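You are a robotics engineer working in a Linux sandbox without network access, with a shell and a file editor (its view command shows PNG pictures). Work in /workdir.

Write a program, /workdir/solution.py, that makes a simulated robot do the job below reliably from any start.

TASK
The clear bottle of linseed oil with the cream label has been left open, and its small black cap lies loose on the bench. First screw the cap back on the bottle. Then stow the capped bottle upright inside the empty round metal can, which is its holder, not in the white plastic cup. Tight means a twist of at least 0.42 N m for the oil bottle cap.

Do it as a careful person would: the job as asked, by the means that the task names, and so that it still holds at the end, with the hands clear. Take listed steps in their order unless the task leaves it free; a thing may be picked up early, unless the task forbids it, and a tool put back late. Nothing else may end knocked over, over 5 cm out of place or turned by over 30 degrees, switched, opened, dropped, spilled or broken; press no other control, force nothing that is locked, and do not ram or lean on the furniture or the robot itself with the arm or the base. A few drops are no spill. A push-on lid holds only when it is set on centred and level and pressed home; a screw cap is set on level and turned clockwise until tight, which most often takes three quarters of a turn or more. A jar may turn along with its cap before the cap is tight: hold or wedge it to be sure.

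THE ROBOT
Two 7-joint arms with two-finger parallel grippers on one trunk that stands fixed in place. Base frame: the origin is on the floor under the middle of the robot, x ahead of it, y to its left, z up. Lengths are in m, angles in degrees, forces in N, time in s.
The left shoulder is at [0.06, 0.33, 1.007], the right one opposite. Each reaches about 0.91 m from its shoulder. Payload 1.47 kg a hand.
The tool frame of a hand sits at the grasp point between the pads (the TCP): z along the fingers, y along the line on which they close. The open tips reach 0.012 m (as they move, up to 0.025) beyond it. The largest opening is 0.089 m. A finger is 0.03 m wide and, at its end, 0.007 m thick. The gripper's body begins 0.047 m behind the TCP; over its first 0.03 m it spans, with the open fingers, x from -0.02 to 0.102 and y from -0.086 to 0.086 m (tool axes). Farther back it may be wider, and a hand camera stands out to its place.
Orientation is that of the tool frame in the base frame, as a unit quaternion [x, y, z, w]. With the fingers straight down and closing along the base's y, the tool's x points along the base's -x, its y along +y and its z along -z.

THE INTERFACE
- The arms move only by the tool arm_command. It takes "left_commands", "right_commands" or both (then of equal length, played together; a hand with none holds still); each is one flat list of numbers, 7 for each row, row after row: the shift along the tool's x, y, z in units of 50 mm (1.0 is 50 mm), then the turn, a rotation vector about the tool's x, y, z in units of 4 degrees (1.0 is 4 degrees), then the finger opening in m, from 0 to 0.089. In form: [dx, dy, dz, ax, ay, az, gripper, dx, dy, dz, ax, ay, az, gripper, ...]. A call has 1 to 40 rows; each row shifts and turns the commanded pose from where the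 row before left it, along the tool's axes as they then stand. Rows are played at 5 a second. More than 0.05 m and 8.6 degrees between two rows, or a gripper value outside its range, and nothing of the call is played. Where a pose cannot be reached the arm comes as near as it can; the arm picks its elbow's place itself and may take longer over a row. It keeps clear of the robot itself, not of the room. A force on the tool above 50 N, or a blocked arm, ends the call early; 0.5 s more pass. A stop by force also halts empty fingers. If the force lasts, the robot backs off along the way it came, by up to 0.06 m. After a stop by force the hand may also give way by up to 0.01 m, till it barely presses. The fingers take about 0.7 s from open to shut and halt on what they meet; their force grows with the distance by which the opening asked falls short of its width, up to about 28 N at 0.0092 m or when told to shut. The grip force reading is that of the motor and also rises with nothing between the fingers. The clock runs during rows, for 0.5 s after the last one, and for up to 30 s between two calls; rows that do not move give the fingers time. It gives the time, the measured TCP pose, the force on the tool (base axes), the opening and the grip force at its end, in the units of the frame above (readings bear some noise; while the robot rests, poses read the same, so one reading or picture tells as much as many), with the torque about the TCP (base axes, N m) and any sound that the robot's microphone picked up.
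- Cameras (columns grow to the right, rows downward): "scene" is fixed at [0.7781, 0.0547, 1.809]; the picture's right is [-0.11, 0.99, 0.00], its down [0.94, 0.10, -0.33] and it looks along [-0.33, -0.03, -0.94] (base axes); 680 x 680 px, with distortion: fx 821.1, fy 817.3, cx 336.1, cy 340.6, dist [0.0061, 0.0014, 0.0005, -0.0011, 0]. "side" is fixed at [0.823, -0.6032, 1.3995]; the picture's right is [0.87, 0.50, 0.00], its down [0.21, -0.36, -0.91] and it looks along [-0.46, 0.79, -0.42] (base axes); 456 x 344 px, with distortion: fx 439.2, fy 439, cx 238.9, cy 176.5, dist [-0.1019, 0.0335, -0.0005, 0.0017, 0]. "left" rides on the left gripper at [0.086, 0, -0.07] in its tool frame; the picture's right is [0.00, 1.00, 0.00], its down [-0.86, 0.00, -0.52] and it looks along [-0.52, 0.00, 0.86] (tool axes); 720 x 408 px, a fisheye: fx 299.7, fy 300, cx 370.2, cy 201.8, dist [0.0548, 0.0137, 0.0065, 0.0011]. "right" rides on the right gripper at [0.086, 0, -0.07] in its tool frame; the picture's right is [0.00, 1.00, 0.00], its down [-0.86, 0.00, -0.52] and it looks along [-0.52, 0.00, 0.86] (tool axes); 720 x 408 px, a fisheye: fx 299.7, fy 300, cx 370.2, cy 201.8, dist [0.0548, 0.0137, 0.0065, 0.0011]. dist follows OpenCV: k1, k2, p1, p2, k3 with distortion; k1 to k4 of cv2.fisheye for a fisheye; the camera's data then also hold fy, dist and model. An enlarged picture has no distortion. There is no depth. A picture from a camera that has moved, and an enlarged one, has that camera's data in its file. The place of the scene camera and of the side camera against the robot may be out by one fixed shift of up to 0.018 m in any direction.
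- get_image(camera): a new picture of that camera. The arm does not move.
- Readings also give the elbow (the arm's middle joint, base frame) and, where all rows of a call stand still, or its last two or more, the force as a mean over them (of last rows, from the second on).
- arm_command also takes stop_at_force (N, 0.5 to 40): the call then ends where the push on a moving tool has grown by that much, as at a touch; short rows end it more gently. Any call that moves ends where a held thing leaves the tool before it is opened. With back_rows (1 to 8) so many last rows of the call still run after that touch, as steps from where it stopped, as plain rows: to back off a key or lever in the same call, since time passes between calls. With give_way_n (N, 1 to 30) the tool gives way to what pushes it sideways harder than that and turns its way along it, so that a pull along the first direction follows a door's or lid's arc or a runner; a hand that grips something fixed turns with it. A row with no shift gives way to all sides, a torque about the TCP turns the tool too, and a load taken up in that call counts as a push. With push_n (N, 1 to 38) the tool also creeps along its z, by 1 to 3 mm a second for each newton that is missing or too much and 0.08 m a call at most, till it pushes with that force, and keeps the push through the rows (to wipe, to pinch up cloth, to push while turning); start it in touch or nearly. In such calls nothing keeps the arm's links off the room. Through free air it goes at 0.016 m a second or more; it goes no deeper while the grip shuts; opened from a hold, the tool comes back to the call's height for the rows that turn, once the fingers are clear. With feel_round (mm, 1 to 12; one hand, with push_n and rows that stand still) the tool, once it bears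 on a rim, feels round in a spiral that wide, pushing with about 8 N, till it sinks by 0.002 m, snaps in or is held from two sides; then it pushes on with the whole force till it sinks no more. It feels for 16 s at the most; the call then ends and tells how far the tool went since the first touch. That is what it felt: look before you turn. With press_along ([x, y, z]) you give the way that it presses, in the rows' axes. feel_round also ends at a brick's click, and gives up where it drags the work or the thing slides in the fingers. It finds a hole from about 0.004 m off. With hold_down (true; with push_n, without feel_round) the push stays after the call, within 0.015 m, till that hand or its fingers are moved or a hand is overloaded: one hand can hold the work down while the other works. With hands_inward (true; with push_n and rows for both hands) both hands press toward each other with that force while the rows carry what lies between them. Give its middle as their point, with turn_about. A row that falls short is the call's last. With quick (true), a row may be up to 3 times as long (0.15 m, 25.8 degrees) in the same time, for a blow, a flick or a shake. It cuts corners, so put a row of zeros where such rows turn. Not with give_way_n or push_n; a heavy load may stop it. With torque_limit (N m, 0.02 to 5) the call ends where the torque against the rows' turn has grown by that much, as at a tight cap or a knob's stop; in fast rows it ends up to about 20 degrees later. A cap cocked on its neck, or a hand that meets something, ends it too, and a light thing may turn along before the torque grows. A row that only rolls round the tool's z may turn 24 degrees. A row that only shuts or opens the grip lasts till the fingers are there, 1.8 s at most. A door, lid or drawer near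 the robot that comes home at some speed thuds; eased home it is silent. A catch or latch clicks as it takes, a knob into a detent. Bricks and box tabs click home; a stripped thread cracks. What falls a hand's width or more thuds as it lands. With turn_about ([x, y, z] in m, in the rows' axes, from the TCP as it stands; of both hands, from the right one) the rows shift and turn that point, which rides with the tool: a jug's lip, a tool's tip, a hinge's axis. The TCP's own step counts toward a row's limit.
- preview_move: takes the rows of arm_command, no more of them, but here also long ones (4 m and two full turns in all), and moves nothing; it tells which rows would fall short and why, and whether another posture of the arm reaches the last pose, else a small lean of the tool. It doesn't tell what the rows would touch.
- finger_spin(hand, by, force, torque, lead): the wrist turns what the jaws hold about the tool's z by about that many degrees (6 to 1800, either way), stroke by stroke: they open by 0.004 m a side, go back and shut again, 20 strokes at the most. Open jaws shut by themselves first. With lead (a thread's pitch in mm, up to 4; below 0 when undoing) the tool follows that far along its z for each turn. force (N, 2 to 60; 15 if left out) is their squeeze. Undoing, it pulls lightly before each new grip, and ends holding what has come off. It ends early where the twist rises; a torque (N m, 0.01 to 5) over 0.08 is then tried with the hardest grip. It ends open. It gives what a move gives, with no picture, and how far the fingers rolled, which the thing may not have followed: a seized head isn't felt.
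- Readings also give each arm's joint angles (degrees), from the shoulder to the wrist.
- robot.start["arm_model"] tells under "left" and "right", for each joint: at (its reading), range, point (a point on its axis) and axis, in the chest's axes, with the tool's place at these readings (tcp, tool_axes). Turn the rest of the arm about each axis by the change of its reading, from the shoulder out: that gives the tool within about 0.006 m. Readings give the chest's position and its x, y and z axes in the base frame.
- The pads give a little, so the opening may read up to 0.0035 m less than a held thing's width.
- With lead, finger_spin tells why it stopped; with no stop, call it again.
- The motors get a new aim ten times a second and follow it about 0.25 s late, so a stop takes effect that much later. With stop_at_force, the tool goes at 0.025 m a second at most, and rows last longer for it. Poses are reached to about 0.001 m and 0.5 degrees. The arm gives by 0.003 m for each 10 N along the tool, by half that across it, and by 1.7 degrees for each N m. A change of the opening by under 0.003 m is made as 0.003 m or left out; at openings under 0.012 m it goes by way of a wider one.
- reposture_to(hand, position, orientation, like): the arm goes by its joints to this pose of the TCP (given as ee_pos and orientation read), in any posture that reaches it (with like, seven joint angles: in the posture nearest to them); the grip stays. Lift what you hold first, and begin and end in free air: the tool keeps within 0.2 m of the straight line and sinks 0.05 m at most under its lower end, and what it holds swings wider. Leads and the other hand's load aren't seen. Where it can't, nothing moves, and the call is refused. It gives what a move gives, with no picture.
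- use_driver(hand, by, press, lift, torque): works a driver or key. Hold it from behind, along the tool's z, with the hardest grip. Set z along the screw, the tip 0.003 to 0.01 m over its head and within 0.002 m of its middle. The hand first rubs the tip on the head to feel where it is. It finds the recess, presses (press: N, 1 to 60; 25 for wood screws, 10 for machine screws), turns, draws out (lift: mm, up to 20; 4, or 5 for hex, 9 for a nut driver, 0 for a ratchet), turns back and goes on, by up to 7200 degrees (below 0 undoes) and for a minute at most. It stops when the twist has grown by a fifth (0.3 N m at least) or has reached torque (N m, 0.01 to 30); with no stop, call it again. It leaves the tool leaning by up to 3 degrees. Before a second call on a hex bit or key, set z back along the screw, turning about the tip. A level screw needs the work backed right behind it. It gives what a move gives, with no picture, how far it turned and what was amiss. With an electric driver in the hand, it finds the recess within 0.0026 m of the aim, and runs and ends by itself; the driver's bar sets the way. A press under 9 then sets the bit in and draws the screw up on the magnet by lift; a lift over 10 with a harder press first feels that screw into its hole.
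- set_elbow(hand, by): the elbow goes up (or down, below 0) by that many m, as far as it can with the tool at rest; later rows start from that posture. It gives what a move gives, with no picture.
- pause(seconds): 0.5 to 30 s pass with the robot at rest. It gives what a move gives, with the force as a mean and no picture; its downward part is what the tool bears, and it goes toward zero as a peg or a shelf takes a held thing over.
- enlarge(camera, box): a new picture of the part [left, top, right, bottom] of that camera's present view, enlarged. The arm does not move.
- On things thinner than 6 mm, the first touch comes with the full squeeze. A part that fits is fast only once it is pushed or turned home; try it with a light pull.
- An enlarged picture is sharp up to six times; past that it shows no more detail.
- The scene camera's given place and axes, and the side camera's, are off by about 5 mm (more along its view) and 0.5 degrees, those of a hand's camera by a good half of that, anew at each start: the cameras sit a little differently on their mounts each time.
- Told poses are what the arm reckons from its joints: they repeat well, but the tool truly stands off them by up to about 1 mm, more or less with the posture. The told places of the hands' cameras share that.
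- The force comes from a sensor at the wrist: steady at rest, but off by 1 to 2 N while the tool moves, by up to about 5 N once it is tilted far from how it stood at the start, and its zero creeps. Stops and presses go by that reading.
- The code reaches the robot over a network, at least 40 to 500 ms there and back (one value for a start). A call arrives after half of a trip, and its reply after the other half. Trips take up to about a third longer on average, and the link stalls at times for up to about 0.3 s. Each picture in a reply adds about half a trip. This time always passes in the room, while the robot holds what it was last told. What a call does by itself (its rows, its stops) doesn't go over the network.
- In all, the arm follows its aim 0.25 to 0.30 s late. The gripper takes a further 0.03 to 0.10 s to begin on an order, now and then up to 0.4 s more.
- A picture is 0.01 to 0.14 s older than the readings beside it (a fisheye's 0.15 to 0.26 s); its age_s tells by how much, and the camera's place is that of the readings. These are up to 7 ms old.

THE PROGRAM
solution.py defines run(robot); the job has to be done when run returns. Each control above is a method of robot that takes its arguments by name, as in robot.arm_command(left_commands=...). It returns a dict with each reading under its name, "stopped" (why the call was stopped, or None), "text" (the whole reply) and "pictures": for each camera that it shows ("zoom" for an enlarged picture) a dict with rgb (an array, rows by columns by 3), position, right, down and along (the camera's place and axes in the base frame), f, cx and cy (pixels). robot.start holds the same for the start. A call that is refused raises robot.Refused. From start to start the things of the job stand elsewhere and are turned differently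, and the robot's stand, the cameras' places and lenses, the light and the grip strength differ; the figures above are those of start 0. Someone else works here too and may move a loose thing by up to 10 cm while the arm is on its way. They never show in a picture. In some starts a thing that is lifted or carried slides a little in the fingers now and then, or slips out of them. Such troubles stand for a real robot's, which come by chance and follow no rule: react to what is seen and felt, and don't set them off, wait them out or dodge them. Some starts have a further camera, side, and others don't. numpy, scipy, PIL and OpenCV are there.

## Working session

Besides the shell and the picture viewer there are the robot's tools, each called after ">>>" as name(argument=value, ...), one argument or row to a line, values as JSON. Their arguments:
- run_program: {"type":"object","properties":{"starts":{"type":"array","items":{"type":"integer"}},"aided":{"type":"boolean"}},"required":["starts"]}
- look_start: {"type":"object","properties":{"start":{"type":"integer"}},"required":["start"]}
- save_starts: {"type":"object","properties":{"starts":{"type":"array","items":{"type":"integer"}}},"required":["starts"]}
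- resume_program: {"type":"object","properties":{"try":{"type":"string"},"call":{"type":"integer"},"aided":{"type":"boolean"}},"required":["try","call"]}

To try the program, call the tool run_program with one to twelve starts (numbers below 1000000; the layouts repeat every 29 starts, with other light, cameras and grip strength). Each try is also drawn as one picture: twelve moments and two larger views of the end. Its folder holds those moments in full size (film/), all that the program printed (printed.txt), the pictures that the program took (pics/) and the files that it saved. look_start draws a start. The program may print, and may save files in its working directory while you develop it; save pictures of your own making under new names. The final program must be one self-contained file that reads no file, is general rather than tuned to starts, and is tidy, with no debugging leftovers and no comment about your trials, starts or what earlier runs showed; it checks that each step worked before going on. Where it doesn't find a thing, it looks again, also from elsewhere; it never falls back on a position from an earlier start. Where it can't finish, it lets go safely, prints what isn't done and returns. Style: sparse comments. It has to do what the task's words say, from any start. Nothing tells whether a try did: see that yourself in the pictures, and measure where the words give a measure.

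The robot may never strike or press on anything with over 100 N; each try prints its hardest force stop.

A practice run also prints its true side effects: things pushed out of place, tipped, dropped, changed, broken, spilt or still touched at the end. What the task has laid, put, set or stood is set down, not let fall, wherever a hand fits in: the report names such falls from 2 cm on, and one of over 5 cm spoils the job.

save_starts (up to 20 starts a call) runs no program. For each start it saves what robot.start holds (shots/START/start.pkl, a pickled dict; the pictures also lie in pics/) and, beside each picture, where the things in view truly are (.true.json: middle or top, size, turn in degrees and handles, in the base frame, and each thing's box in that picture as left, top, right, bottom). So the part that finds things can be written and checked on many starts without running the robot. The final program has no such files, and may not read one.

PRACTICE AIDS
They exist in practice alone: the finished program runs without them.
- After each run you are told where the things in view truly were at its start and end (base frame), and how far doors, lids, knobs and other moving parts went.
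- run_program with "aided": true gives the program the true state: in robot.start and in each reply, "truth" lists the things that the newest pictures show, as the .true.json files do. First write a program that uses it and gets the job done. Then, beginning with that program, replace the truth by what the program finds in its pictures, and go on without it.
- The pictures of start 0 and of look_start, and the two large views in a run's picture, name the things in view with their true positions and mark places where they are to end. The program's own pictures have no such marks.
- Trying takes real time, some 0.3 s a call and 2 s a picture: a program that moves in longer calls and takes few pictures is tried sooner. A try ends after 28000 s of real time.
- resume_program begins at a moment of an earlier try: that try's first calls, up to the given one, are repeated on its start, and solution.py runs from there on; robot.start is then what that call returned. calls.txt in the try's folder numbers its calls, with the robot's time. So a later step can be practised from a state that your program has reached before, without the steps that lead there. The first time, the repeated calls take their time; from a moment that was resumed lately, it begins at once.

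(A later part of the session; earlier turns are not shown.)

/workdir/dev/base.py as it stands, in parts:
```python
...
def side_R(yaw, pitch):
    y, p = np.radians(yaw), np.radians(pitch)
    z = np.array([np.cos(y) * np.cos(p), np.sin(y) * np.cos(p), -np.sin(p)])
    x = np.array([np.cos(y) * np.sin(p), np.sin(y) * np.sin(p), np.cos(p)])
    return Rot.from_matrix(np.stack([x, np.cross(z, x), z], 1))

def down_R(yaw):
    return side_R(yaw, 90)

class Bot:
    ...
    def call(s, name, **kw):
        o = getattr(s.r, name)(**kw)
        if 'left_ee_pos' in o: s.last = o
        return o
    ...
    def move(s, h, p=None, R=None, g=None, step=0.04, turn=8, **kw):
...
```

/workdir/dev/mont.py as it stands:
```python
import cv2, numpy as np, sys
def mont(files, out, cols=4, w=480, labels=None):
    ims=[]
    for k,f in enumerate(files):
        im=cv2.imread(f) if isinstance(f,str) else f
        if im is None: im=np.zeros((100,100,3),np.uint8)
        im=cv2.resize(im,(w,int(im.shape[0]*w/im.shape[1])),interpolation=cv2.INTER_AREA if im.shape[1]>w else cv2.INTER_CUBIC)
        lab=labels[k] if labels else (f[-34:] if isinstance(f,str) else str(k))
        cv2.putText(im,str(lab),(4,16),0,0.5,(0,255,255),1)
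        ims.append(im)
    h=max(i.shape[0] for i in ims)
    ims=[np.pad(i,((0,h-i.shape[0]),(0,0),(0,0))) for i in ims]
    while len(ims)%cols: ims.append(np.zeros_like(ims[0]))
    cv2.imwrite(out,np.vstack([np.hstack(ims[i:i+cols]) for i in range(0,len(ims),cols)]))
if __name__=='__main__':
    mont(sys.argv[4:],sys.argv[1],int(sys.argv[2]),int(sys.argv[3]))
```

View /tmp/m.png

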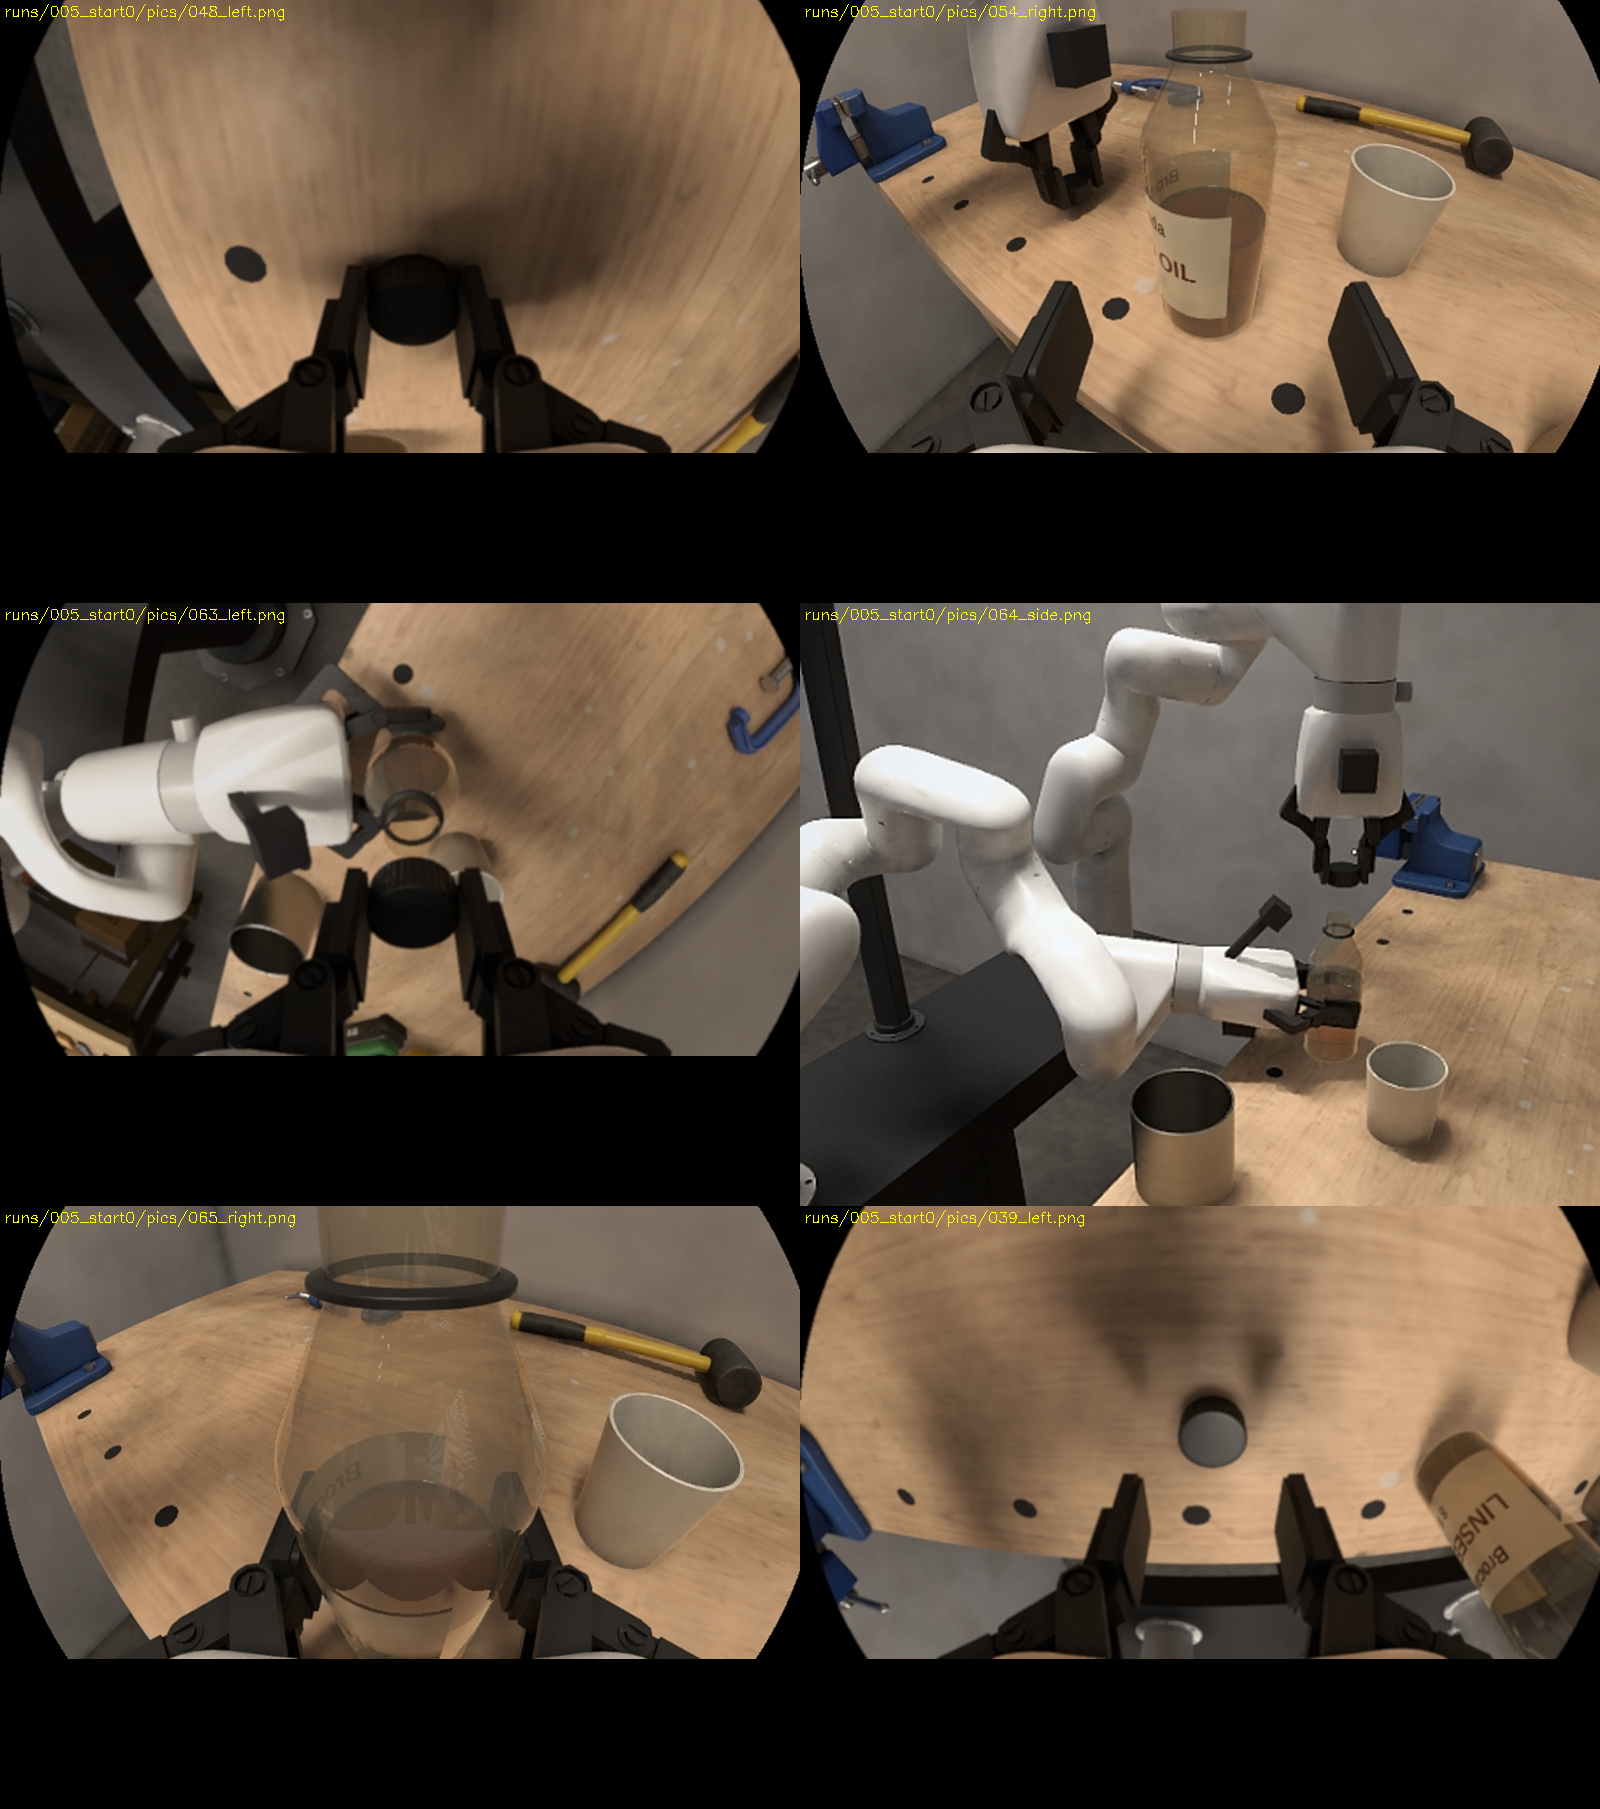

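```bash
cd /workdir; tail -4 runs/005_start0/calls.txt; cat >> dev/base.py <<'E'

def tr(b, cam='scene'):
    o = b.call('get_image', camera=cam)
    print([(t['name'], t['centre'], t.get('yaw'), t.get('tilt')) for t in o['truth'] if 'oil' in t['name']])

def brief(o, h='left'):
    extra = [l for l in o['text'].split('\n') if not l.startswith(('left_', 'right_', 'chest', 't:'))]
    R = Rot.from_quat(o[h + '_orientation']).as_matrix()
    print(o['t'], o[h + '_ee_pos'], 'yaw', round(np.degrees(np.arctan2(R[1, 0], R[0, 0])), 1), 'F', o[h + '_ft_force'], 'M', o['left_moment'], o['right_moment'], o[h + '_gripper_width'], o[h + '_grasp_force'], extra,
          [(t['centre'], t.get('yaw'), t.get('tilt')) for t in o.get('truth', []) if 'oil' in t['name']])
E
cat dev/base.py > solution.py; cat >> solution.py <<'E'

def run(robot):
    b = Bot(robot); b.grip = {'left': 0.02, 'right': 0.0}
    b.call('pause', seconds=0.5)
    W = np.array([0.57, 0.09, 0.88])
    b.move('left', W + [0, 0, 0.20], down_R(120))
    tr(b, 'side')
    brief(b.move('left', W + [0, 0, 0.175], down_R(120), step=0.001, stop_at_force=4))
    brief(b.call('arm_command', left_commands=[0, 0, 0, 0, 0, 0, 0.02] * 6, push_n=6))
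    for i in range(7):
        o = b.call('arm_command', left_commands=[0, 0, 0, 0, 0, 1.5, 0.02] * 7, push_n=6, torque_limit=0.55)
        brief(o)
        if o['stopped']: break
    brief(b.call('pause', seconds=0.5))
    tr(b, 'right'); tr(b, 'side')
E
```

```text
52 63.7 s arm_command
53 63.7 s get_image
54 63.8 s get_image
55 63.9 s get_image
```

>>> resume_program(
  try="005_start0",
  call=55,
  aided=true,
)

```text
start 0: the program ran to its end; ended at 88 s after 15 calls; force stops 0; side effects: oil bottle is still touched; oil bottle/cap is still touched; picture: runs/006_start0/film.png
truly, at the start (base frame, m): linseed oil bottle middle [0.692, 0.105, 0.964], turned -152.0 degrees; quench can middle [0.532, -0.164, 0.925], turned 55.0 degrees; oil bottle cap middle [0.6, 0.25, 0.888], turned 180.0 degrees; mixing cup middle [0.68, 0.0, 0.918], turned 180.0 degrees
truly, at the end (base frame, m): linseed oil bottle middle [0.569, 0.09, 0.964], turned -154.0 degrees; quench can middle [0.532, -0.164, 0.925], turned 55.0 degrees; oil bottle cap middle [0.569, 0.09, 1.044], turned -61.0 degrees; mixing cup middle [0.68, 0.0, 0.918], turned 180.0 degrees; left side bench drawer middle [0.708, 0.372, 0.741], slid to 0.0 (shut 0.0, open 0.385); rubber mallet middle [0.96, 0.0, 0.909], turned -90.0 degrees; right side bench drawer middle [0.708, -0.273, 0.741], slid to 0.0 (shut 0.0, open 0.385)
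truly, parts that move: left side bench drawer slides from 0 (shut) to 385 (open) mm: 0 at the start, 0 to 0 on the way, 0 at the end; right side bench drawer slides from 0 (shut) to 385 (open) mm: 0 at the start, 0 to 0 on the way, 0 at the end; vice jaw slides from 0 (shut) to 80 (open) mm: -0 at the start, -0 to -0 on the way, -0 at the end
[0.5696, 0.0898, 1.0659] yaw 120.3 F [-2.3, 0.3, 5.0] M [0.01, 0.25, 0.01] [0.1, 0.0, 0.07] 0.0336 28.2 ["left joints allow a turn about the tool's z of: [350.0, -20.0]"] [([0.569, 0.09, 0.964], -152.0, 0), ([0.57, 0.09, 1.047], -150.0, 0)]
73.9 [0.5691, 0.0899, 1.0654] yaw 77.9 F [-0.6, -0.3, 5.9] M [0.0, 0.28, 0.04] [0.01, -0.1, 0.02] 0.0336 27.5 ["left joints allow a turn about the tool's z of: [310.0, -70.0]"] [([0.569, 0.09, 0.964], -152.0, 0), ([0.569, 0.09, 1.046], 168.0, 0)]
76.0 [0.5695, 0.0899, 1.0649] yaw 36.1 F [-2.3, 1.4, 4.9] M [-0.06, 0.15, 0.03] [0.1, 0.13, 0.08] 0.0336 28.1 ["left joints allow a turn about the tool's z of: [270.0, -110.0]"] [([0.569, 0.09, 0.964], -152.0, 0), ([0.57, 0.09, 1.046], 126.0, 0)]
78.0 [0.57, 0.0898, 1.0645] yaw -6.1 F [-3.0, 1.1, 5.1] M [-0.03, 0.18, 0.04] [0.02, 0.1, -0.06] 0.0336 27.7 ["left joints allow a turn about the tool's z of: [220.0, -150.0]"] [([0.57, 0.09, 0.964], -152.0, 0), ([0.57, 0.09, 1.045], 84.0, 0)]
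80.0 [0.5695, 0.0901, 1.064] yaw -48.0 F [-2.8, 1.2, 5.2] M [-0.02, 0.15, 0.03] [0.14, 0.15, -0.03] 0.0336 28.5 ["left joints allow a turn about the tool's z of: [180.0, -190.0]"] [([0.57, 0.09, 0.964], -152.0, 0), ([0.57, 0.09, 1.045], 42.0, 0)]
82.0 [0.5699, 0.0897, 1.0636] yaw -89.8 F [-2.6, 0.6, 5.3] M [-0.16, 0.21, 0.03] [0.05, 0.08, -0.06] 0.0336 28.2 ["left joints allow a turn about the tool's z of: [140.0, -230.0]"] [([0.57, 0.09, 0.964], -152.0, 0), ([0.57, 0.089, 1.044], 0.0, 0)]
84.0 [0.5698, 0.0903, 1.0632] yaw -131.5 F [-1.2, -0.5, 4.9] M [-0.07, 0.11, 0.34] [0.06, -0.08, -0.27] 0.0336 27.9 ["left joints allow a turn about the tool's z of: [100.0, -280.0]"] [([0.569, 0.09, 0.964], -153.0, 0), ([0.57, 0.09, 1.044], -42.0, 0)]
87.2 [0.5713, 0.0908, 1.0625] yaw -166.1 F [-0.4, 0.2, 1.0] M [-0.03, 0.13, -0.05] [0.03, 0.05, 0.09] 0.0331 27.6 ["left joints allow a turn about the tool's z of: [60.0, -310.0]", 'stopped in row 7 (left hand): the torque grew by the amount asked; the commanded pose is now the measured one'] [([0.569, 0.09, 0.964], -154.0, 0), ([0.569, 0.09, 1.044], -61.0, 0)]
88.2 [0.5712, 0.0908, 1.0625] yaw -166.1 F [0.2, -0.5, 0.7] M [-0.02, 0.12, -0.08] [-0.07, -0.04, 0.14] 0.0331 27.9 [] [([0.569, 0.09, 0.964], -154.0, 0), ([0.569, 0.09, 1.044], -61.0, 0)]
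[('linseed oil bottle', [0.569, 0.09, 0.964], -154.0, 0), ('oil bottle cap', [0.569, 0.09, 1.044], -61.0, 0)]
[('linseed oil bottle', [0.569, 0.09, 0.964], -154.0, 0), ('oil bottle cap', [0.569, 0.09, 1.044], -61.0, 0)]
```

```bash
cd /workdir; head -5 runs/006_start0/printed.txt | cut -c1-330; tail -16 runs/006_start0/calls.txt; cat dev/base.py > solution.py; cat >> solution.py <<'E'

def run(robot):
    b = Bot(robot); b.grip = {'left': 0.02, 'right': 0.0}
    def sh(o):
        R = Rot.from_quat(o['left_orientation']).as_matrix()
        print(o['left_ee_pos'], round(np.degrees(np.arctan2(R[1, 0], R[0, 0])), 1), o['left_ft_force'], o['left_moment'][2], o['right_moment'][2], o['left_gripper_width'], o['stopped'], [(t['centre'][2], t.get('yaw')) for t in o.get('truth', []) if 'oil' in t['name']])
    b.call('get_image', camera='side')
    sh(b.call('arm_command', left_commands=[0, 0, 0, 0, 0, 1, 0.02] * 4))
    for i in range(28):
        sh(b.call('arm_command', left_commands=[0, 0, 0, 0, 0, 0.75, 0.02] + [0, 0, 0, 0, 0, 0, 0.02]))
E
```

```text
move left [0.57 0.09 1.08] err [-0.6  0.4 -0.3] 0.19 None F [0.2, 0.6, 0.3] M [-0.08, 0.04, 0.01] w 0.0336 28.0 [-1.6, 20.8, 35.3, 75.4, -11.9, 87.3, 152.7] t 65.9
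[('linseed oil bottle', [0.569, 0.09, 0.964], -152.0, 0), ('oil bottle cap', [0.569, 0.091, 1.06], -150.0, 0)]
move left [0.57  0.09  1.055] err [-0.7 -0.1 10.9] 0.28 stopped in row 18 (left hand): the force on the tool changed by as much as was asked; the commanded pose now lies on the row's line, as far along as the tool got F [-0.7, 0.1, 0.8] M [-0.03, 0.09, 0.0] w 0.0336 27.8 [-1.8, 20.5, 35.0, 78.0, -11.6, 85.1, 152.7] t 70.1
70.1 [0.5693, 0.0899, 1.0659] yaw 120.3 F [-0.7, 0.1, 0.8] M [-0.03, 0.09, 0.0] [0.08, 0.0, 0.04] 0.0336 27.8 ["left joints allow a turn about the tool's z of: [350.0, -20.0]", "stopped in row 18 (left hand): the force on the tool changed by as much as was asked; the commanded pose now lies on the row's line, as far along as the
71.9 [0.5696, 0.0898, 1.0659] yaw 120.3 F [-2.3, 0.3, 5.0] M [0.01, 0.25, 0.01] [0.1, 0.0, 0.07] 0.0336 28.2 ["left joints allow a turn about the tool's z of: [350.0, -20.0]"] [([0.569, 0.09, 0.964], -152.0, 0), ([0.57, 0.09, 1.047], -150.0, 0)]
55 63.9 s get_image
56 65.0 s pause
57 65.9 s arm_command
58 66.0 s get_image
59 70.1 s arm_command
60 71.9 s arm_command
61 73.9 s arm_command
62 76.0 s arm_command
63 78.0 s arm_command
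64 80.0 s arm_command
65 82.0 s arm_command
66 84.0 s arm_command
67 87.2 s arm_command
68 88.2 s pause
69 88.3 s get_image
70 88.4 s get_image
```

>>> resume_program(
  try="006_start0",
  call=65,
  aided=true,
)

```text
start 0: the program ran to its end; ended at 111 s after 30 calls; force stops 0; side effects: oil bottle is still touched; oil bottle/cap is still touched; picture: runs/007_start0/film.png
truly, at the start (base frame, m): linseed oil bottle middle [0.692, 0.105, 0.964], turned -152.0 degrees; quench can middle [0.532, -0.164, 0.925], turned 55.0 degrees; oil bottle cap middle [0.6, 0.25, 0.888], turned 180.0 degrees; mixing cup middle [0.68, 0.0, 0.918], turned 180.0 degrees
truly, at the end (base frame, m): linseed oil bottle middle [0.569, 0.09, 0.964], turned -153.0 degrees; quench can middle [0.532, -0.164, 0.925], turned 55.0 degrees; oil bottle cap middle [0.569, 0.09, 1.044], turned -62.0 degrees; mixing cup middle [0.68, 0.0, 0.918], turned 180.0 degrees; rubber mallet middle [0.96, 0.0, 0.909], turned -90.0 degrees
120.8 [-2.5, 1.4, 6.0] 0.02 -0.02 0.0336 None [(0.964, -152.0), (1.044, -31.0)]
[0.5698, 0.0899, 1.063] -123.8 [-1.5, 1.4, 4.9] 0.09 -0.09 0.0336 None [(0.964, -152.0), (1.044, -34.0)]
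[0.5699, 0.0899, 1.0629] -126.6 [-1.6, 1.0, 5.4] 0.18 -0.14 0.0336 None [(0.964, -152.0), (1.044, -37.0)]
[0.5698, 0.09, 1.0629] -129.3 [-1.7, 0.8, 5.6] 0.26 -0.26 0.0336 None [(0.964, -153.0), (1.044, -39.0)]
[0.5698, 0.09, 1.0629] -132.1 [-1.4, 0.4, 5.3] 0.36 -0.35 0.0336 None [(0.964, -153.0), (1.044, -42.0)]
[0.5701, 0.09, 1.0629] -135.1 [-1.9, 0.4, 5.7] 0.44 -0.46 0.0336 None [(0.964, -153.0), (1.044, -45.0)]
[0.5697, 0.0901, 1.063] -137.9 [-1.7, 0.8, 5.4] 0.53 -0.53 0.0336 None [(0.964, -153.0), (1.044, -48.0)]
[0.5697, 0.0901, 1.063] -140.7 [-1.4, 0.8, 5.2] 0.61 -0.62 0.0336 None [(0.964, -153.0), (1.044, -51.0)]
[0.5697, 0.0901, 1.0629] -143.5 [-1.3, 0.4, 5.2] 0.69 -0.68 0.0336 None [(0.964, -153.0), (1.044, -54.0)]
[0.57, 0.0902, 1.0629] -146.4 [-1.5, 0.2, 4.8] 0.74 -0.75 0.0336 None [(0.964, -153.0), (1.044, -55.0)]
[0.5704, 0.0903, 1.0628] -149.7 [-1.3, 0.0, 3.3] 0.67 -0.66 0.0336 None [(0.964, -153.0), (1.044, -55.0)]
[0.5704, 0.0906, 1.0627] -152.7 [0.5, -0.3, 3.3] 0.65 -0.68 0.0331 None [(0.964, -153.0), (1.044, -55.0)]
[0.5707, 0.0907, 1.0627] -155.8 [-0.2, -0.6, 3.9] 0.63 -0.68 0.0331 None [(0.964, -153.0), (1.044, -55.0)]
[0.5708, 0.0907, 1.0627] -158.6 [1.1, -0.7, 3.3] 0.78 -0.83 0.0331 None [(0.964, -154.0), (1.044, -56.0)]
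[0.5708, 0.0903, 1.0626] -161.5 [1.0, -0.4, 3.4] 0.75 -0.83 0.0331 None [(0.964, -154.0), (1.044, -59.0)]
[0.5707, 0.0907, 1.0626] -164.4 [0.9, -1.1, 3.5] 0.79 -0.81 0.0331 None [(0.964, -154.0), (1.044, -62.0)]
[0.5706, 0.0906, 1.0626] -167.4 [1.7, -1.5, 3.2] 0.89 -0.93 0.0331 None [(0.964, -154.0), (1.044, -62.0)]
[0.5709, 0.0906, 1.0626] -170.4 [1.8, -1.2, 3.6] 0.86 -0.92 0.0331 None [(0.964, -154.0), (1.044, -62.0)]
[0.571, 0.0901, 1.0625] -173.7 [1.6, -1.0, 3.9] 0.81 -0.87 0.0336 None [(0.964, -154.0), (1.044, -62.0)]
[0.5712, 0.0901, 1.0623] -176.7 [1.1, -1.3, 3.3] 0.74 -0.78 0.0336 None [(0.964, -154.0), (1.043, -62.0)]
[0.5714, 0.0906, 1.0624] -179.9 [2.3, -1.0, 3.7] 0.56 -0.6 0.0336 None [(0.964, -153.0), (1.044, -61.0)]
[0.571, 0.0904, 1.0623] 177.3 [2.0, -0.6, 3.5] 0.65 -0.63 0.0331 None [(0.964, -153.0), (1.044, -62.0)]
[0.5707, 0.0901, 1.0623] 174.2 [1.7, -1.0, 3.2] 0.63 -0.62 0.0331 None [(0.964, -153.0), (1.044, -62.0)]
[0.5704, 0.09, 1.0621] 171.3 [0.7, -1.8, 3.5] 0.67 -0.68 0.0331 None [(0.964, -153.0), (1.044, -62.0)]
```

```bash
cd /workdir; cat dev/base.py > solution.py; cat >> solution.py <<'E'

def run(robot):
    b = Bot(robot); b.grip = {'left': 0.02, 'right': 0.0}
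    def sh(o, tag=''):
        print(tag, o['left_ee_pos'], o['left_ft_force'], o['left_moment'], o['right_ft_force'], (o['stopped'] or '')[:150], [(t['centre'], t.get('tilt')) for t in o.get('truth', []) if 'oil' in t['name']])
    b.call('get_image', camera='side')
    def go(d, n=1, **kw):
        return b.call('arm_command', left_commands=([float(x) / 50 / n for x in d] + [0, 0, 0, 0.02]) * n, **kw)
    b.call('pause', seconds=0.5)
    for off in ([1.5, 0], [-1.5, 0], [2.5, 0], [-2.5, 0], [0, 1.5], [0, -1.5], [0, 2.5], [0, -2.5], [-3, 2]):
        sh(go(off + [0]), str(off))
        o = go([0, 0, 18], 18, stop_at_force=4); o['stopped'] = None; sh(o, '   ')
        if off != [-3, 2]:
            go([0, 0, (o['left_ee_pos'][2] - 1.08) * 1000], 3)
            go([-off[0], -off[1], 0])
    o = go([0, 0, 0], 10, push_n=8, feel_round=5); sh(o); brief(o)
    brief(b.call('pause', seconds=0.5))
E
```

```text
(no output)
```

>>> resume_program(
  try="006_start0",
  call=57,
  aided=true,
)

```text
start 0: the program ran to its end; ended at 123 s after 38 calls; force stops 0; side effects: oil bottle is still touched; oil bottle/cap is still touched; picture: runs/008_start0/film.png
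truly, at the start (base frame, m): linseed oil bottle middle [0.692, 0.105, 0.964], turned -152.0 degrees; quench can middle [0.532, -0.164, 0.925], turned 55.0 degrees; oil bottle cap middle [0.6, 0.25, 0.888], turned 180.0 degrees; mixing cup middle [0.68, 0.0, 0.918], turned 180.0 degrees
truly, at the end (base frame, m): linseed oil bottle middle [0.57, 0.09, 0.964], turned -152.0 degrees; quench can middle [0.532, -0.164, 0.925], turned 55.0 degrees; oil bottle cap middle [0.57, 0.091, 1.047], turned -150.0 degrees; mixing cup middle [0.68, 0.0, 0.918], turned 180.0 degrees; rubber mallet middle [0.96, 0.0, 0.909], turned -90.0 degrees
[([0.569, 0.09, 0.964], 0), ([0.571, 0.089, 1.061], 0)]
    [0.5715, 0.088, 1.0755] [-0.2, 0.3, 0.7] [-0.03, 0.01, 0.0] [0.8, 0.1, -0.4]  [([0.569, 0.09, 0.964], 0), ([0.571, 0.088, 1.056], 0)]
[0, 1.5] [0.571, 0.0912, 1.0799] [0.0, 0.2, 0.0] [-0.03, 0.0, 0.01] [0.7, 0.3, -0.1]  [([0.569, 0.09, 0.964], 0), ([0.571, 0.091, 1.061], 0)]
    [0.5713, 0.0908, 1.0755] [-0.1, 0.1, 0.6] [-0.01, 0.03, 0.0] [0.8, 0.3, -0.3]  [([0.569, 0.09, 0.964], 0), ([0.571, 0.091, 1.056], 0)]
[0, -1.5] [0.5693, 0.0899, 1.0792] [0.0, 0.3, 0.3] [-0.04, -0.01, 0.01] [0.7, 0.2, -0.1]  [([0.569, 0.09, 0.964], 0), ([0.569, 0.09, 1.06], 0)]
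    [0.569, 0.0897, 1.0657] [0.4, 0.1, 0.6] [-0.01, 0.05, 0.02] [0.4, -0.1, 0.0]  [([0.569, 0.09, 0.964], 0), ([0.569, 0.09, 1.047], 0)]
[0, 2.5] [0.5723, 0.0918, 1.08] [-0.2, 0.2, 0.3] [-0.03, -0.03, 0.01] [0.9, 0.0, 0.2]  [([0.569, 0.09, 0.964], 0), ([0.572, 0.092, 1.061], 0)]
    [0.5725, 0.0917, 1.0756] [-0.3, 0.0, 0.6] [0.01, -0.02, 0.0] [0.8, 0.1, -0.1]  [([0.569, 0.09, 0.964], 0), ([0.572, 0.092, 1.056], 0)]
[0, -2.5] [0.5677, 0.0895, 1.0794] [-0.2, 0.2, -0.3] [-0.03, -0.01, 0.0] [1.5, 0.4, -0.3]  [([0.569, 0.09, 0.964], 0), ([0.568, 0.09, 1.06], 0)]
    [0.568, 0.0896, 1.0754] [0.2, 0.3, 0.9] [-0.03, 0.06, 0.0] [1.0, 0.2, -0.3]  [([0.569, 0.09, 0.964], 0), ([0.568, 0.09, 1.056], 0)]
[-3, 2] [0.5737, 0.0888, 1.0794] [-0.3, 0.1, 0.5] [-0.01, -0.04, 0.0] [0.8, 0.2, 0.0]  [([0.569, 0.09, 0.964], 0), ([0.574, 0.089, 1.06], 0)]
    [0.5734, 0.0891, 1.0753] [0.1, 0.1, 0.7] [-0.01, 0.02, 0.0] [0.7, 0.2, -0.2]  [([0.569, 0.09, 0.964], 0), ([0.573, 0.089, 1.056], 0)]
 [0.5701, 0.0909, 1.0659] [0.3, -1.0, 0.6] [-0.01, 0.01, -0.02] [0.7, 1.2, -0.4] stopped in row 10 (left hand): it sank and bears again, or is held from two sides; the commanded pose is now the measured one [([0.57, 0.09, 0.964], 0), ([0.57, 0.091, 1.047], 0)]
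122.4 [0.5701, 0.0909, 1.0659] yaw 120.4 F [0.3, -1.0, 0.6] M [-0.01, 0.01, -0.02] [-0.06, 0.0, 0.02] 0.0336 27.6 ["left joints allow a turn about the tool's z of: [350.0, -20.0]", 'the left tool went since the first touch: [-0.0034, 0.0019, -0.0094]', 'stopped in row 10 (left hand): it sank and bears again, or is held from two sides; the commanded pose is now the measured one'] [([0.57, 0.09, 0.964], -152.0, 0), ([0.57, 0.091, 1.047], -150.0, 0)]
123.4 [0.5699, 0.0908, 1.0659] yaw 120.4 F [0.2, -0.5, 0.5] M [0.0, -0.04, -0.01] [-0.04, 0.01, -0.01] 0.0336 27.5 [] [([0.57, 0.09, 0.964], -152.0, 0), ([0.57, 0.091, 1.047], -150.0, 0)]
```

```bash
cd /workdir; head -8 runs/008_start0/printed.txt
```

```text
[1.5, 0] [0.5696, 0.0915, 1.0798] [0.2, 0.6, 0.2] [-0.08, 0.04, 0.01] [1.3, -0.5, 0.0]  [([0.569, 0.09, 0.964], 0), ([0.569, 0.092, 1.061], 0)]
    [0.5696, 0.0921, 1.0752] [0.1, 0.0, 0.7] [-0.01, 0.0, 0.0] [1.3, -0.2, -0.3]  [([0.569, 0.09, 0.964], 0), ([0.569, 0.092, 1.056], 0)]
[-1.5, 0] [0.571, 0.0893, 1.0797] [0.2, 0.1, 0.0] [-0.02, 0.03, 0.0] [1.0, -0.1, -0.3]  [([0.569, 0.09, 0.964], 0), ([0.571, 0.089, 1.06], 0)]
    [0.5708, 0.0887, 1.0753] [0.1, 0.6, 0.8] [-0.08, 0.02, 0.01] [1.1, 0.0, -0.2]  [([0.569, 0.09, 0.964], 0), ([0.571, 0.089, 1.056], 0)]
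[2.5, 0] [0.5688, 0.0924, 1.0807] [0.1, 0.2, 0.0] [-0.02, 0.02, 0.01] [0.7, -0.1, -0.2]  [([0.569, 0.09, 0.964], 0), ([0.569, 0.092, 1.061], 0)]
    [0.5689, 0.0922, 1.0753] [-0.1, 0.1, 0.7] [-0.03, 0.01, 0.01] [0.9, 0.1, -0.2]  [([0.569, 0.09, 0.964], 0), ([0.569, 0.092, 1.056], 0)]
[-2.5, 0] [0.5717, 0.0885, 1.0801] [-0.2, 0.0, 0.3] [-0.01, -0.03, 0.0] [0.8, 0.1, -0.3]  [([0.569, 0.09, 0.964], 0), ([0.571, 0.089, 1.061], 0)]
    [0.5715, 0.088, 1.0755] [-0.2, 0.3, 0.7] [-0.03, 0.01, 0.0] [0.8, 0.1, -0.4]  [([0.569, 0.09, 0.964], 0), ([0.571, 0.088, 1.056], 0)]
```

>>> save_starts(
  starts=[29,30,31,32,33,34,35,36,37,38,39,40,41,42,43,44,45,46,47,48],
)

```text
shots/29: start.pkl, pics/000_scene.true.json, pics/000_right.true.json, pics/000_left.true.json, pics/000_side.true.json
shots/30: start.pkl, pics/000_scene.true.json, pics/000_right.true.json, pics/000_left.true.json, pics/000_side.true.json
shots/31: start.pkl, pics/000_scene.true.json, pics/000_right.true.json, pics/000_left.true.json, pics/000_side.true.json
shots/32: start.pkl, pics/000_scene.true.json, pics/000_right.true.json, pics/000_left.true.json, pics/000_side.true.json
shots/33: start.pkl, pics/000_scene.true.json, pics/000_right.true.json, pics/000_left.true.json, pics/000_side.true.json
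shots/34: start.pkl, pics/000_scene.true.json, pics/000_right.true.json, pics/000_left.true.json, pics/000_side.true.json
shots/35: start.pkl, pics/000_scene.true.json, pics/000_right.true.json, pics/000_left.true.json, pics/000_side.true.json
shots/36: start.pkl, pics/000_scene.true.json, pics/000_right.true.json, pics/000_left.true.json, pics/000_side.true.json
shots/37: start.pkl, pics/000_scene.true.json, pics/000_right.true.json, pics/000_left.true.json, pics/000_side.true.json
shots/38: start.pkl, pics/000_scene.true.json, pics/000_right.true.json, pics/000_left.true.json, pics/000_side.true.json
shots/39: start.pkl, pics/000_scene.true.json, pics/000_right.true.json, pics/000_left.true.json, pics/000_side.true.json
shots/40: start.pkl, pics/000_scene.true.json, pics/000_right.true.json, pics/000_left.true.json, pics/000_side.true.json
shots/41: start.pkl, pics/000_scene.true.json, pics/000_right.true.json, pics/000_left.true.json, pics/000_side.true.json
shots/42: start.pkl, pics/000_scene.true.json, pics/000_right.true.json, pics/000_left.true.json, pics/000_side.true.json
shots/43: start.pkl, pics/000_scene.true.json, pics/000_right.true.json, pics/000_left.true.json, pics/000_side.true.json
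shots/44: start.pkl, pics/000_scene.true.json, pics/000_right.true.json, pics/000_left.true.json, pics/000_side.true.json
shots/45: start.pkl, pics/000_scene.true.json, pics/000_right.true.json, pics/000_left.true.json, pics/000_side.true.json
shots/46: start.pkl, pics/000_scene.true.json, pics/000_right.true.json, pics/000_left.true.json, pics/000_side.true.json
shots/47: start.pkl, pics/000_scene.true.json, pics/000_right.true.json, pics/000_left.true.json, pics/000_side.true.json
shots/48: start.pkl, pics/000_scene.true.json, pics/000_right.true.json, pics/000_left.true.json, pics/000_side.true.json
```

>>> save_starts(
  starts=[58,59,60,61,62,63,64,65,66,67,68,69,70,71,72,73,74,75,76,77],
)

```text
shots/58: start.pkl, pics/000_scene.true.json, pics/000_right.true.json, pics/000_left.true.json, pics/000_side.true.json
shots/59: start.pkl, pics/000_scene.true.json, pics/000_right.true.json, pics/000_left.true.json, pics/000_side.true.json
shots/60: start.pkl, pics/000_scene.true.json, pics/000_right.true.json, pics/000_left.true.json, pics/000_side.true.json
shots/61: start.pkl, pics/000_scene.true.json, pics/000_right.true.json, pics/000_left.true.json, pics/000_side.true.json
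shots/62: start.pkl, pics/000_scene.true.json, pics/000_right.true.json, pics/000_left.true.json, pics/000_side.true.json
shots/63: start.pkl, pics/000_scene.true.json, pics/000_right.true.json, pics/000_left.true.json, pics/000_side.true.json
shots/64: start.pkl, pics/000_scene.true.json, pics/000_right.true.json, pics/000_left.true.json, pics/000_side.true.json
shots/65: start.pkl, pics/000_scene.true.json, pics/000_right.true.json, pics/000_left.true.json, pics/000_side.true.json
shots/66: start.pkl, pics/000_scene.true.json, pics/000_right.true.json, pics/000_left.true.json, pics/000_side.true.json
shots/67: start.pkl, pics/000_scene.true.json, pics/000_right.true.json, pics/000_left.true.json, pics/000_side.true.json
shots/68: start.pkl, pics/000_scene.true.json, pics/000_right.true.json, pics/000_left.true.json, pics/000_side.true.json
shots/69: start.pkl, pics/000_scene.true.json, pics/000_right.true.json, pics/000_left.true.json, pics/000_side.true.json
shots/70: start.pkl, pics/000_scene.true.json, pics/000_right.true.json, pics/000_left.true.json, pics/000_side.true.json
shots/71: start.pkl, pics/000_scene.true.json, pics/000_right.true.json, pics/000_left.true.json, pics/000_side.true.json
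shots/72: start.pkl, pics/000_scene.true.json, pics/000_right.true.json, pics/000_left.true.json, pics/000_side.true.json
shots/73: start.pkl, pics/000_scene.true.json, pics/000_right.true.json, pics/000_left.true.json, pics/000_side.true.json
shots/74: start.pkl, pics/000_scene.true.json, pics/000_right.true.json, pics/000_left.true.json, pics/000_side.true.json
shots/75: start.pkl, pics/000_scene.true.json, pics/000_right.true.json, pics/000_left.true.json, pics/000_side.true.json
shots/76: start.pkl, pics/000_scene.true.json, pics/000_right.true.json, pics/000_left.true.json, pics/000_side.true.json
shots/77: start.pkl, pics/000_scene.true.json, pics/000_right.true.json, pics/000_left.true.json, pics/000_side.true.json
```

```bash
cd /workdir; cat dev/base.py > solution.py; cat >> solution.py <<'E'

def run(robot):
    b = Bot(robot); b.grip = {'left': 0.02, 'right': 0.0}
    b.call('pause', seconds=0.5)
    W = np.array([0.5695, 0.09, 0.88]); K = np.array([0.532, -0.164, 0.88])
    b.move('left', g=0.046)
    b.move('left', W + [0, 0, 0.25])
    b.call('get_image', camera='left')
    b.call('get_image', camera='right')
    b.move('left', [0.4, 0.35, 1.2], down_R(-60))
    b.move('right', g=0.089)
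    R = side_R(25, 27)
    g = np.array([0, 0, 0.111]) - R.apply([0, 0, 0.004])
    b.move('right', W + g - R.apply([0, 0, 0.03]), R, step=0.01, turn=3)
    tr(b, 'right')
    b.move('right', W + g, R, step=0.01)
    b.move('right', g=0.0)
    tr(b, 'right')
    b.move('right', W + g + [0, 0, 0.105], R, step=0.015)
    tr(b, 'right')
    b.move('right', K + g + [0, 0.12, 0.105], R, step=0.02)
    tr(b, 'right')
    b.move('right', K + g + [0, 0, 0.105], R, step=0.02)
    tr(b, 'right')
    brief(b.move('right', K + g + [0, 0, -0.005], R, step=0.004, stop_at_force=3), 'right')
    tr(b, 'right'); tr(b, 'side')
    b.move('right', g=0.089)
    b.move('right', K + g - R.apply([0, 0, 0.06]) + [0, 0, 0.03], R, step=0.015)
    tr(b, 'right'); tr(b, 'scene')
E
```

```text
(no output)
```

>>> resume_program(
  try="006_start0",
  call=70,
  aided=true,
)

```text
start 0: the program ran to its end; ended at 119 s after 25 calls; force stops 0; side effects: none; picture: runs/011_start0/film.png
truly, at the start (base frame, m): linseed oil bottle middle [0.692, 0.105, 0.964], turned -152.0 degrees; quench can middle [0.532, -0.164, 0.925], turned 55.0 degrees; oil bottle cap middle [0.6, 0.25, 0.888], turned 180.0 degrees; mixing cup middle [0.68, 0.0, 0.918], turned 180.0 degrees
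truly, at the end (base frame, m): linseed oil bottle middle [0.533, -0.164, 0.968], turned -153.0 degrees; quench can middle [0.532, -0.164, 0.925], turned 55.0 degrees; oil bottle cap middle [0.533, -0.164, 1.047], turned -61.0 degrees; mixing cup middle [0.68, 0.0, 0.918], turned 180.0 degrees; cordless drill middle [0.772, -0.446, 0.991], turned -120.0 degrees; vice jaw middle [0.483, 0.67, 0.95], slid to -0.0 (shut 0.0, open 0.08); vice screw bar middle [0.408, 0.67, 0.926], turned to 0.0 degrees (shut 0.0, open 200.0)
truly, parts that move: vice jaw slides from 0 (shut) to 80 (open) mm: -0 at the start, -0 to -0 on the way, -0 at the end; vice screw bar turns from 0 (shut) to 200 (open) degrees: 0 at the start, 0 to 0 on the way, 0 at the end
], -154.0, 0), ('oil bottle cap', [0.57, 0.09, 1.044], -61.0, 0)]
move right [0.5663 0.0885 1.0978] err [-0.8  0.5  0.4] 0.22 None F [0.5, 0.3, -2.1] M [-0.03, 0.06, -0.01] w 0.0597 27.9 [-69.1, -20.5, 101.3, 118.9, -24.1, -5.5, 45.5] t 103.9
[('linseed oil bottle', [0.569, 0.091, 1.07], -154.0, 0), ('oil bottle cap', [0.569, 0.091, 1.149], -61.0, 0)]
move right [ 0.5288 -0.0455  1.0978] err [ 0.9 -0.4  1.2] 0.46 None F [0.3, 0.5, -1.9] M [-0.05, 0.08, -0.05] w 0.0597 27.7 [-11.2, -17.2, 34.3, 141.3, -33.4, -13.2, 39.7] t 106.7
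[('linseed oil bottle', [0.534, -0.044, 1.071], -153.0, 1), ('oil bottle cap', [0.533, -0.044, 1.15], -61.0, 1)]
move right [ 0.5288 -0.1655  1.0978] err [-0.1  0.7 -0.7] 0.16 None F [0.2, 0.7, -2.2] M [-0.02, 0.03, -0.06] w 0.0597 28.1 [32.6, -23.3, -25.0, 147.7, -54.1, -11.3, 37.8] t 108.8
[('linseed oil bottle', [0.532, -0.163, 1.069], -153.0, 0), ('oil bottle cap', [0.532, -0.162, 1.148], -61.0, 0)]
move right [ 0.5288 -0.1655  0.9878] err [0.3 0.4 8.6] 0.08 stopped in row 28 (right hand): the force on the tool changed by as much as was asked; the commanded pose now lies on the row's line, as far along as the tool got F [0.8, 0.4, -0.1] M [0.01, 0.06, -0.01] w 0.0597 27.9 [2.6, -7.1, 6.9, 157.9, -24.6, -35.8, 14.1] t 115.0
115.0 [0.5291, -0.1651, 0.9964] yaw 24.9 F [0.8, 0.4, -0.1] M [-0.01, -0.01, 0.0] [0.01, 0.06, -0.01] 0.0597 27.9 ["right joints allow a turn about the tool's z of: [170.0, -200.0]", "stopped in row 28 (right hand): the force on the tool changed by as much as was asked; the commanded pose now lies on the row's line, as far along as the tool got"] [([0.533, -0.163, 0.968], -153.0, 0), ([0.533, -0.163, 1.048], -61.0, 0)]
[('linseed oil bottle', [0.533, -0.163, 0.968], -153.0, 0), ('oil bottle cap', [0.533, -0.163, 1.048], -61.0, 0)]
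[('linseed oil bottle', [0.533, -0.163, 0.968], -153.0, 0), ('oil bottle cap', [0.533, -0.163, 1.048], -61.0, 0)]
move right [ 0.5291 -0.1651  0.9964] err [ 0.1 -1.  -0.6] 0.0 None F [0.6, 0.5, 0.2] M [-0.03, 0.08, -0.02] w 0.0887 0.0 [2.5, -6.9, 6.8, 158.0, -24.8, -36.0, 14.0] t 117.0
move right [ 0.4803 -0.1881  1.0501] err [-0.8 -0.2 -0.4] 0.24 None F [0.9, 0.7, -0.5] M [0.0, 0.01, -0.02] w 0.0887 0.0 [12.0, -27.4, -11.2, 161.7, -52.1, -22.6, 34.4] t 118.8
[('linseed oil bottle', [0.533, -0.164, 0.968], -153.0, 0), ('oil bottle cap', [0.533, -0.164, 1.047], -61.0, 0)]
[('linseed oil bottle', [0.533, -0.164, 0.968], -153.0, 0), ('oil bottle cap', [0.533, -0.164, 1.047], -61.0, 0)]
```

```bash
cd /workdir; P=runs/009_start0/pics; ls $P/*.png | tail -12 | tr '\n' ' '; python3 dev/mont.py /tmp/m.png 3 600 $(ls $P/*.png | tail -11 | grep -v scene | sed '4d')
```

```text
ls: cannot access 'runs/009_start0/pics/*.png': No such file or directory
ls: cannot access 'runs/009_start0/pics/*.png': No such file or directory
Traceback (most recent call last):
  File "/workdir/dev/mont.py", line 16, in <module>
    mont(sys.argv[4:],sys.argv[1],int(sys.argv[2]),int(sys.argv[3]))
    ~~~~^^^^^^^^^^^^^^^^^^^^^^^^^^^^^^^^^^^^^^^^^^^^^^^^^^^^^^^^^^^^
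  File "/workdir/dev/mont.py", line 11, in mont
    h=max(i.shape[0] for i in ims)
ValueError: max() iterable argument is empty
```

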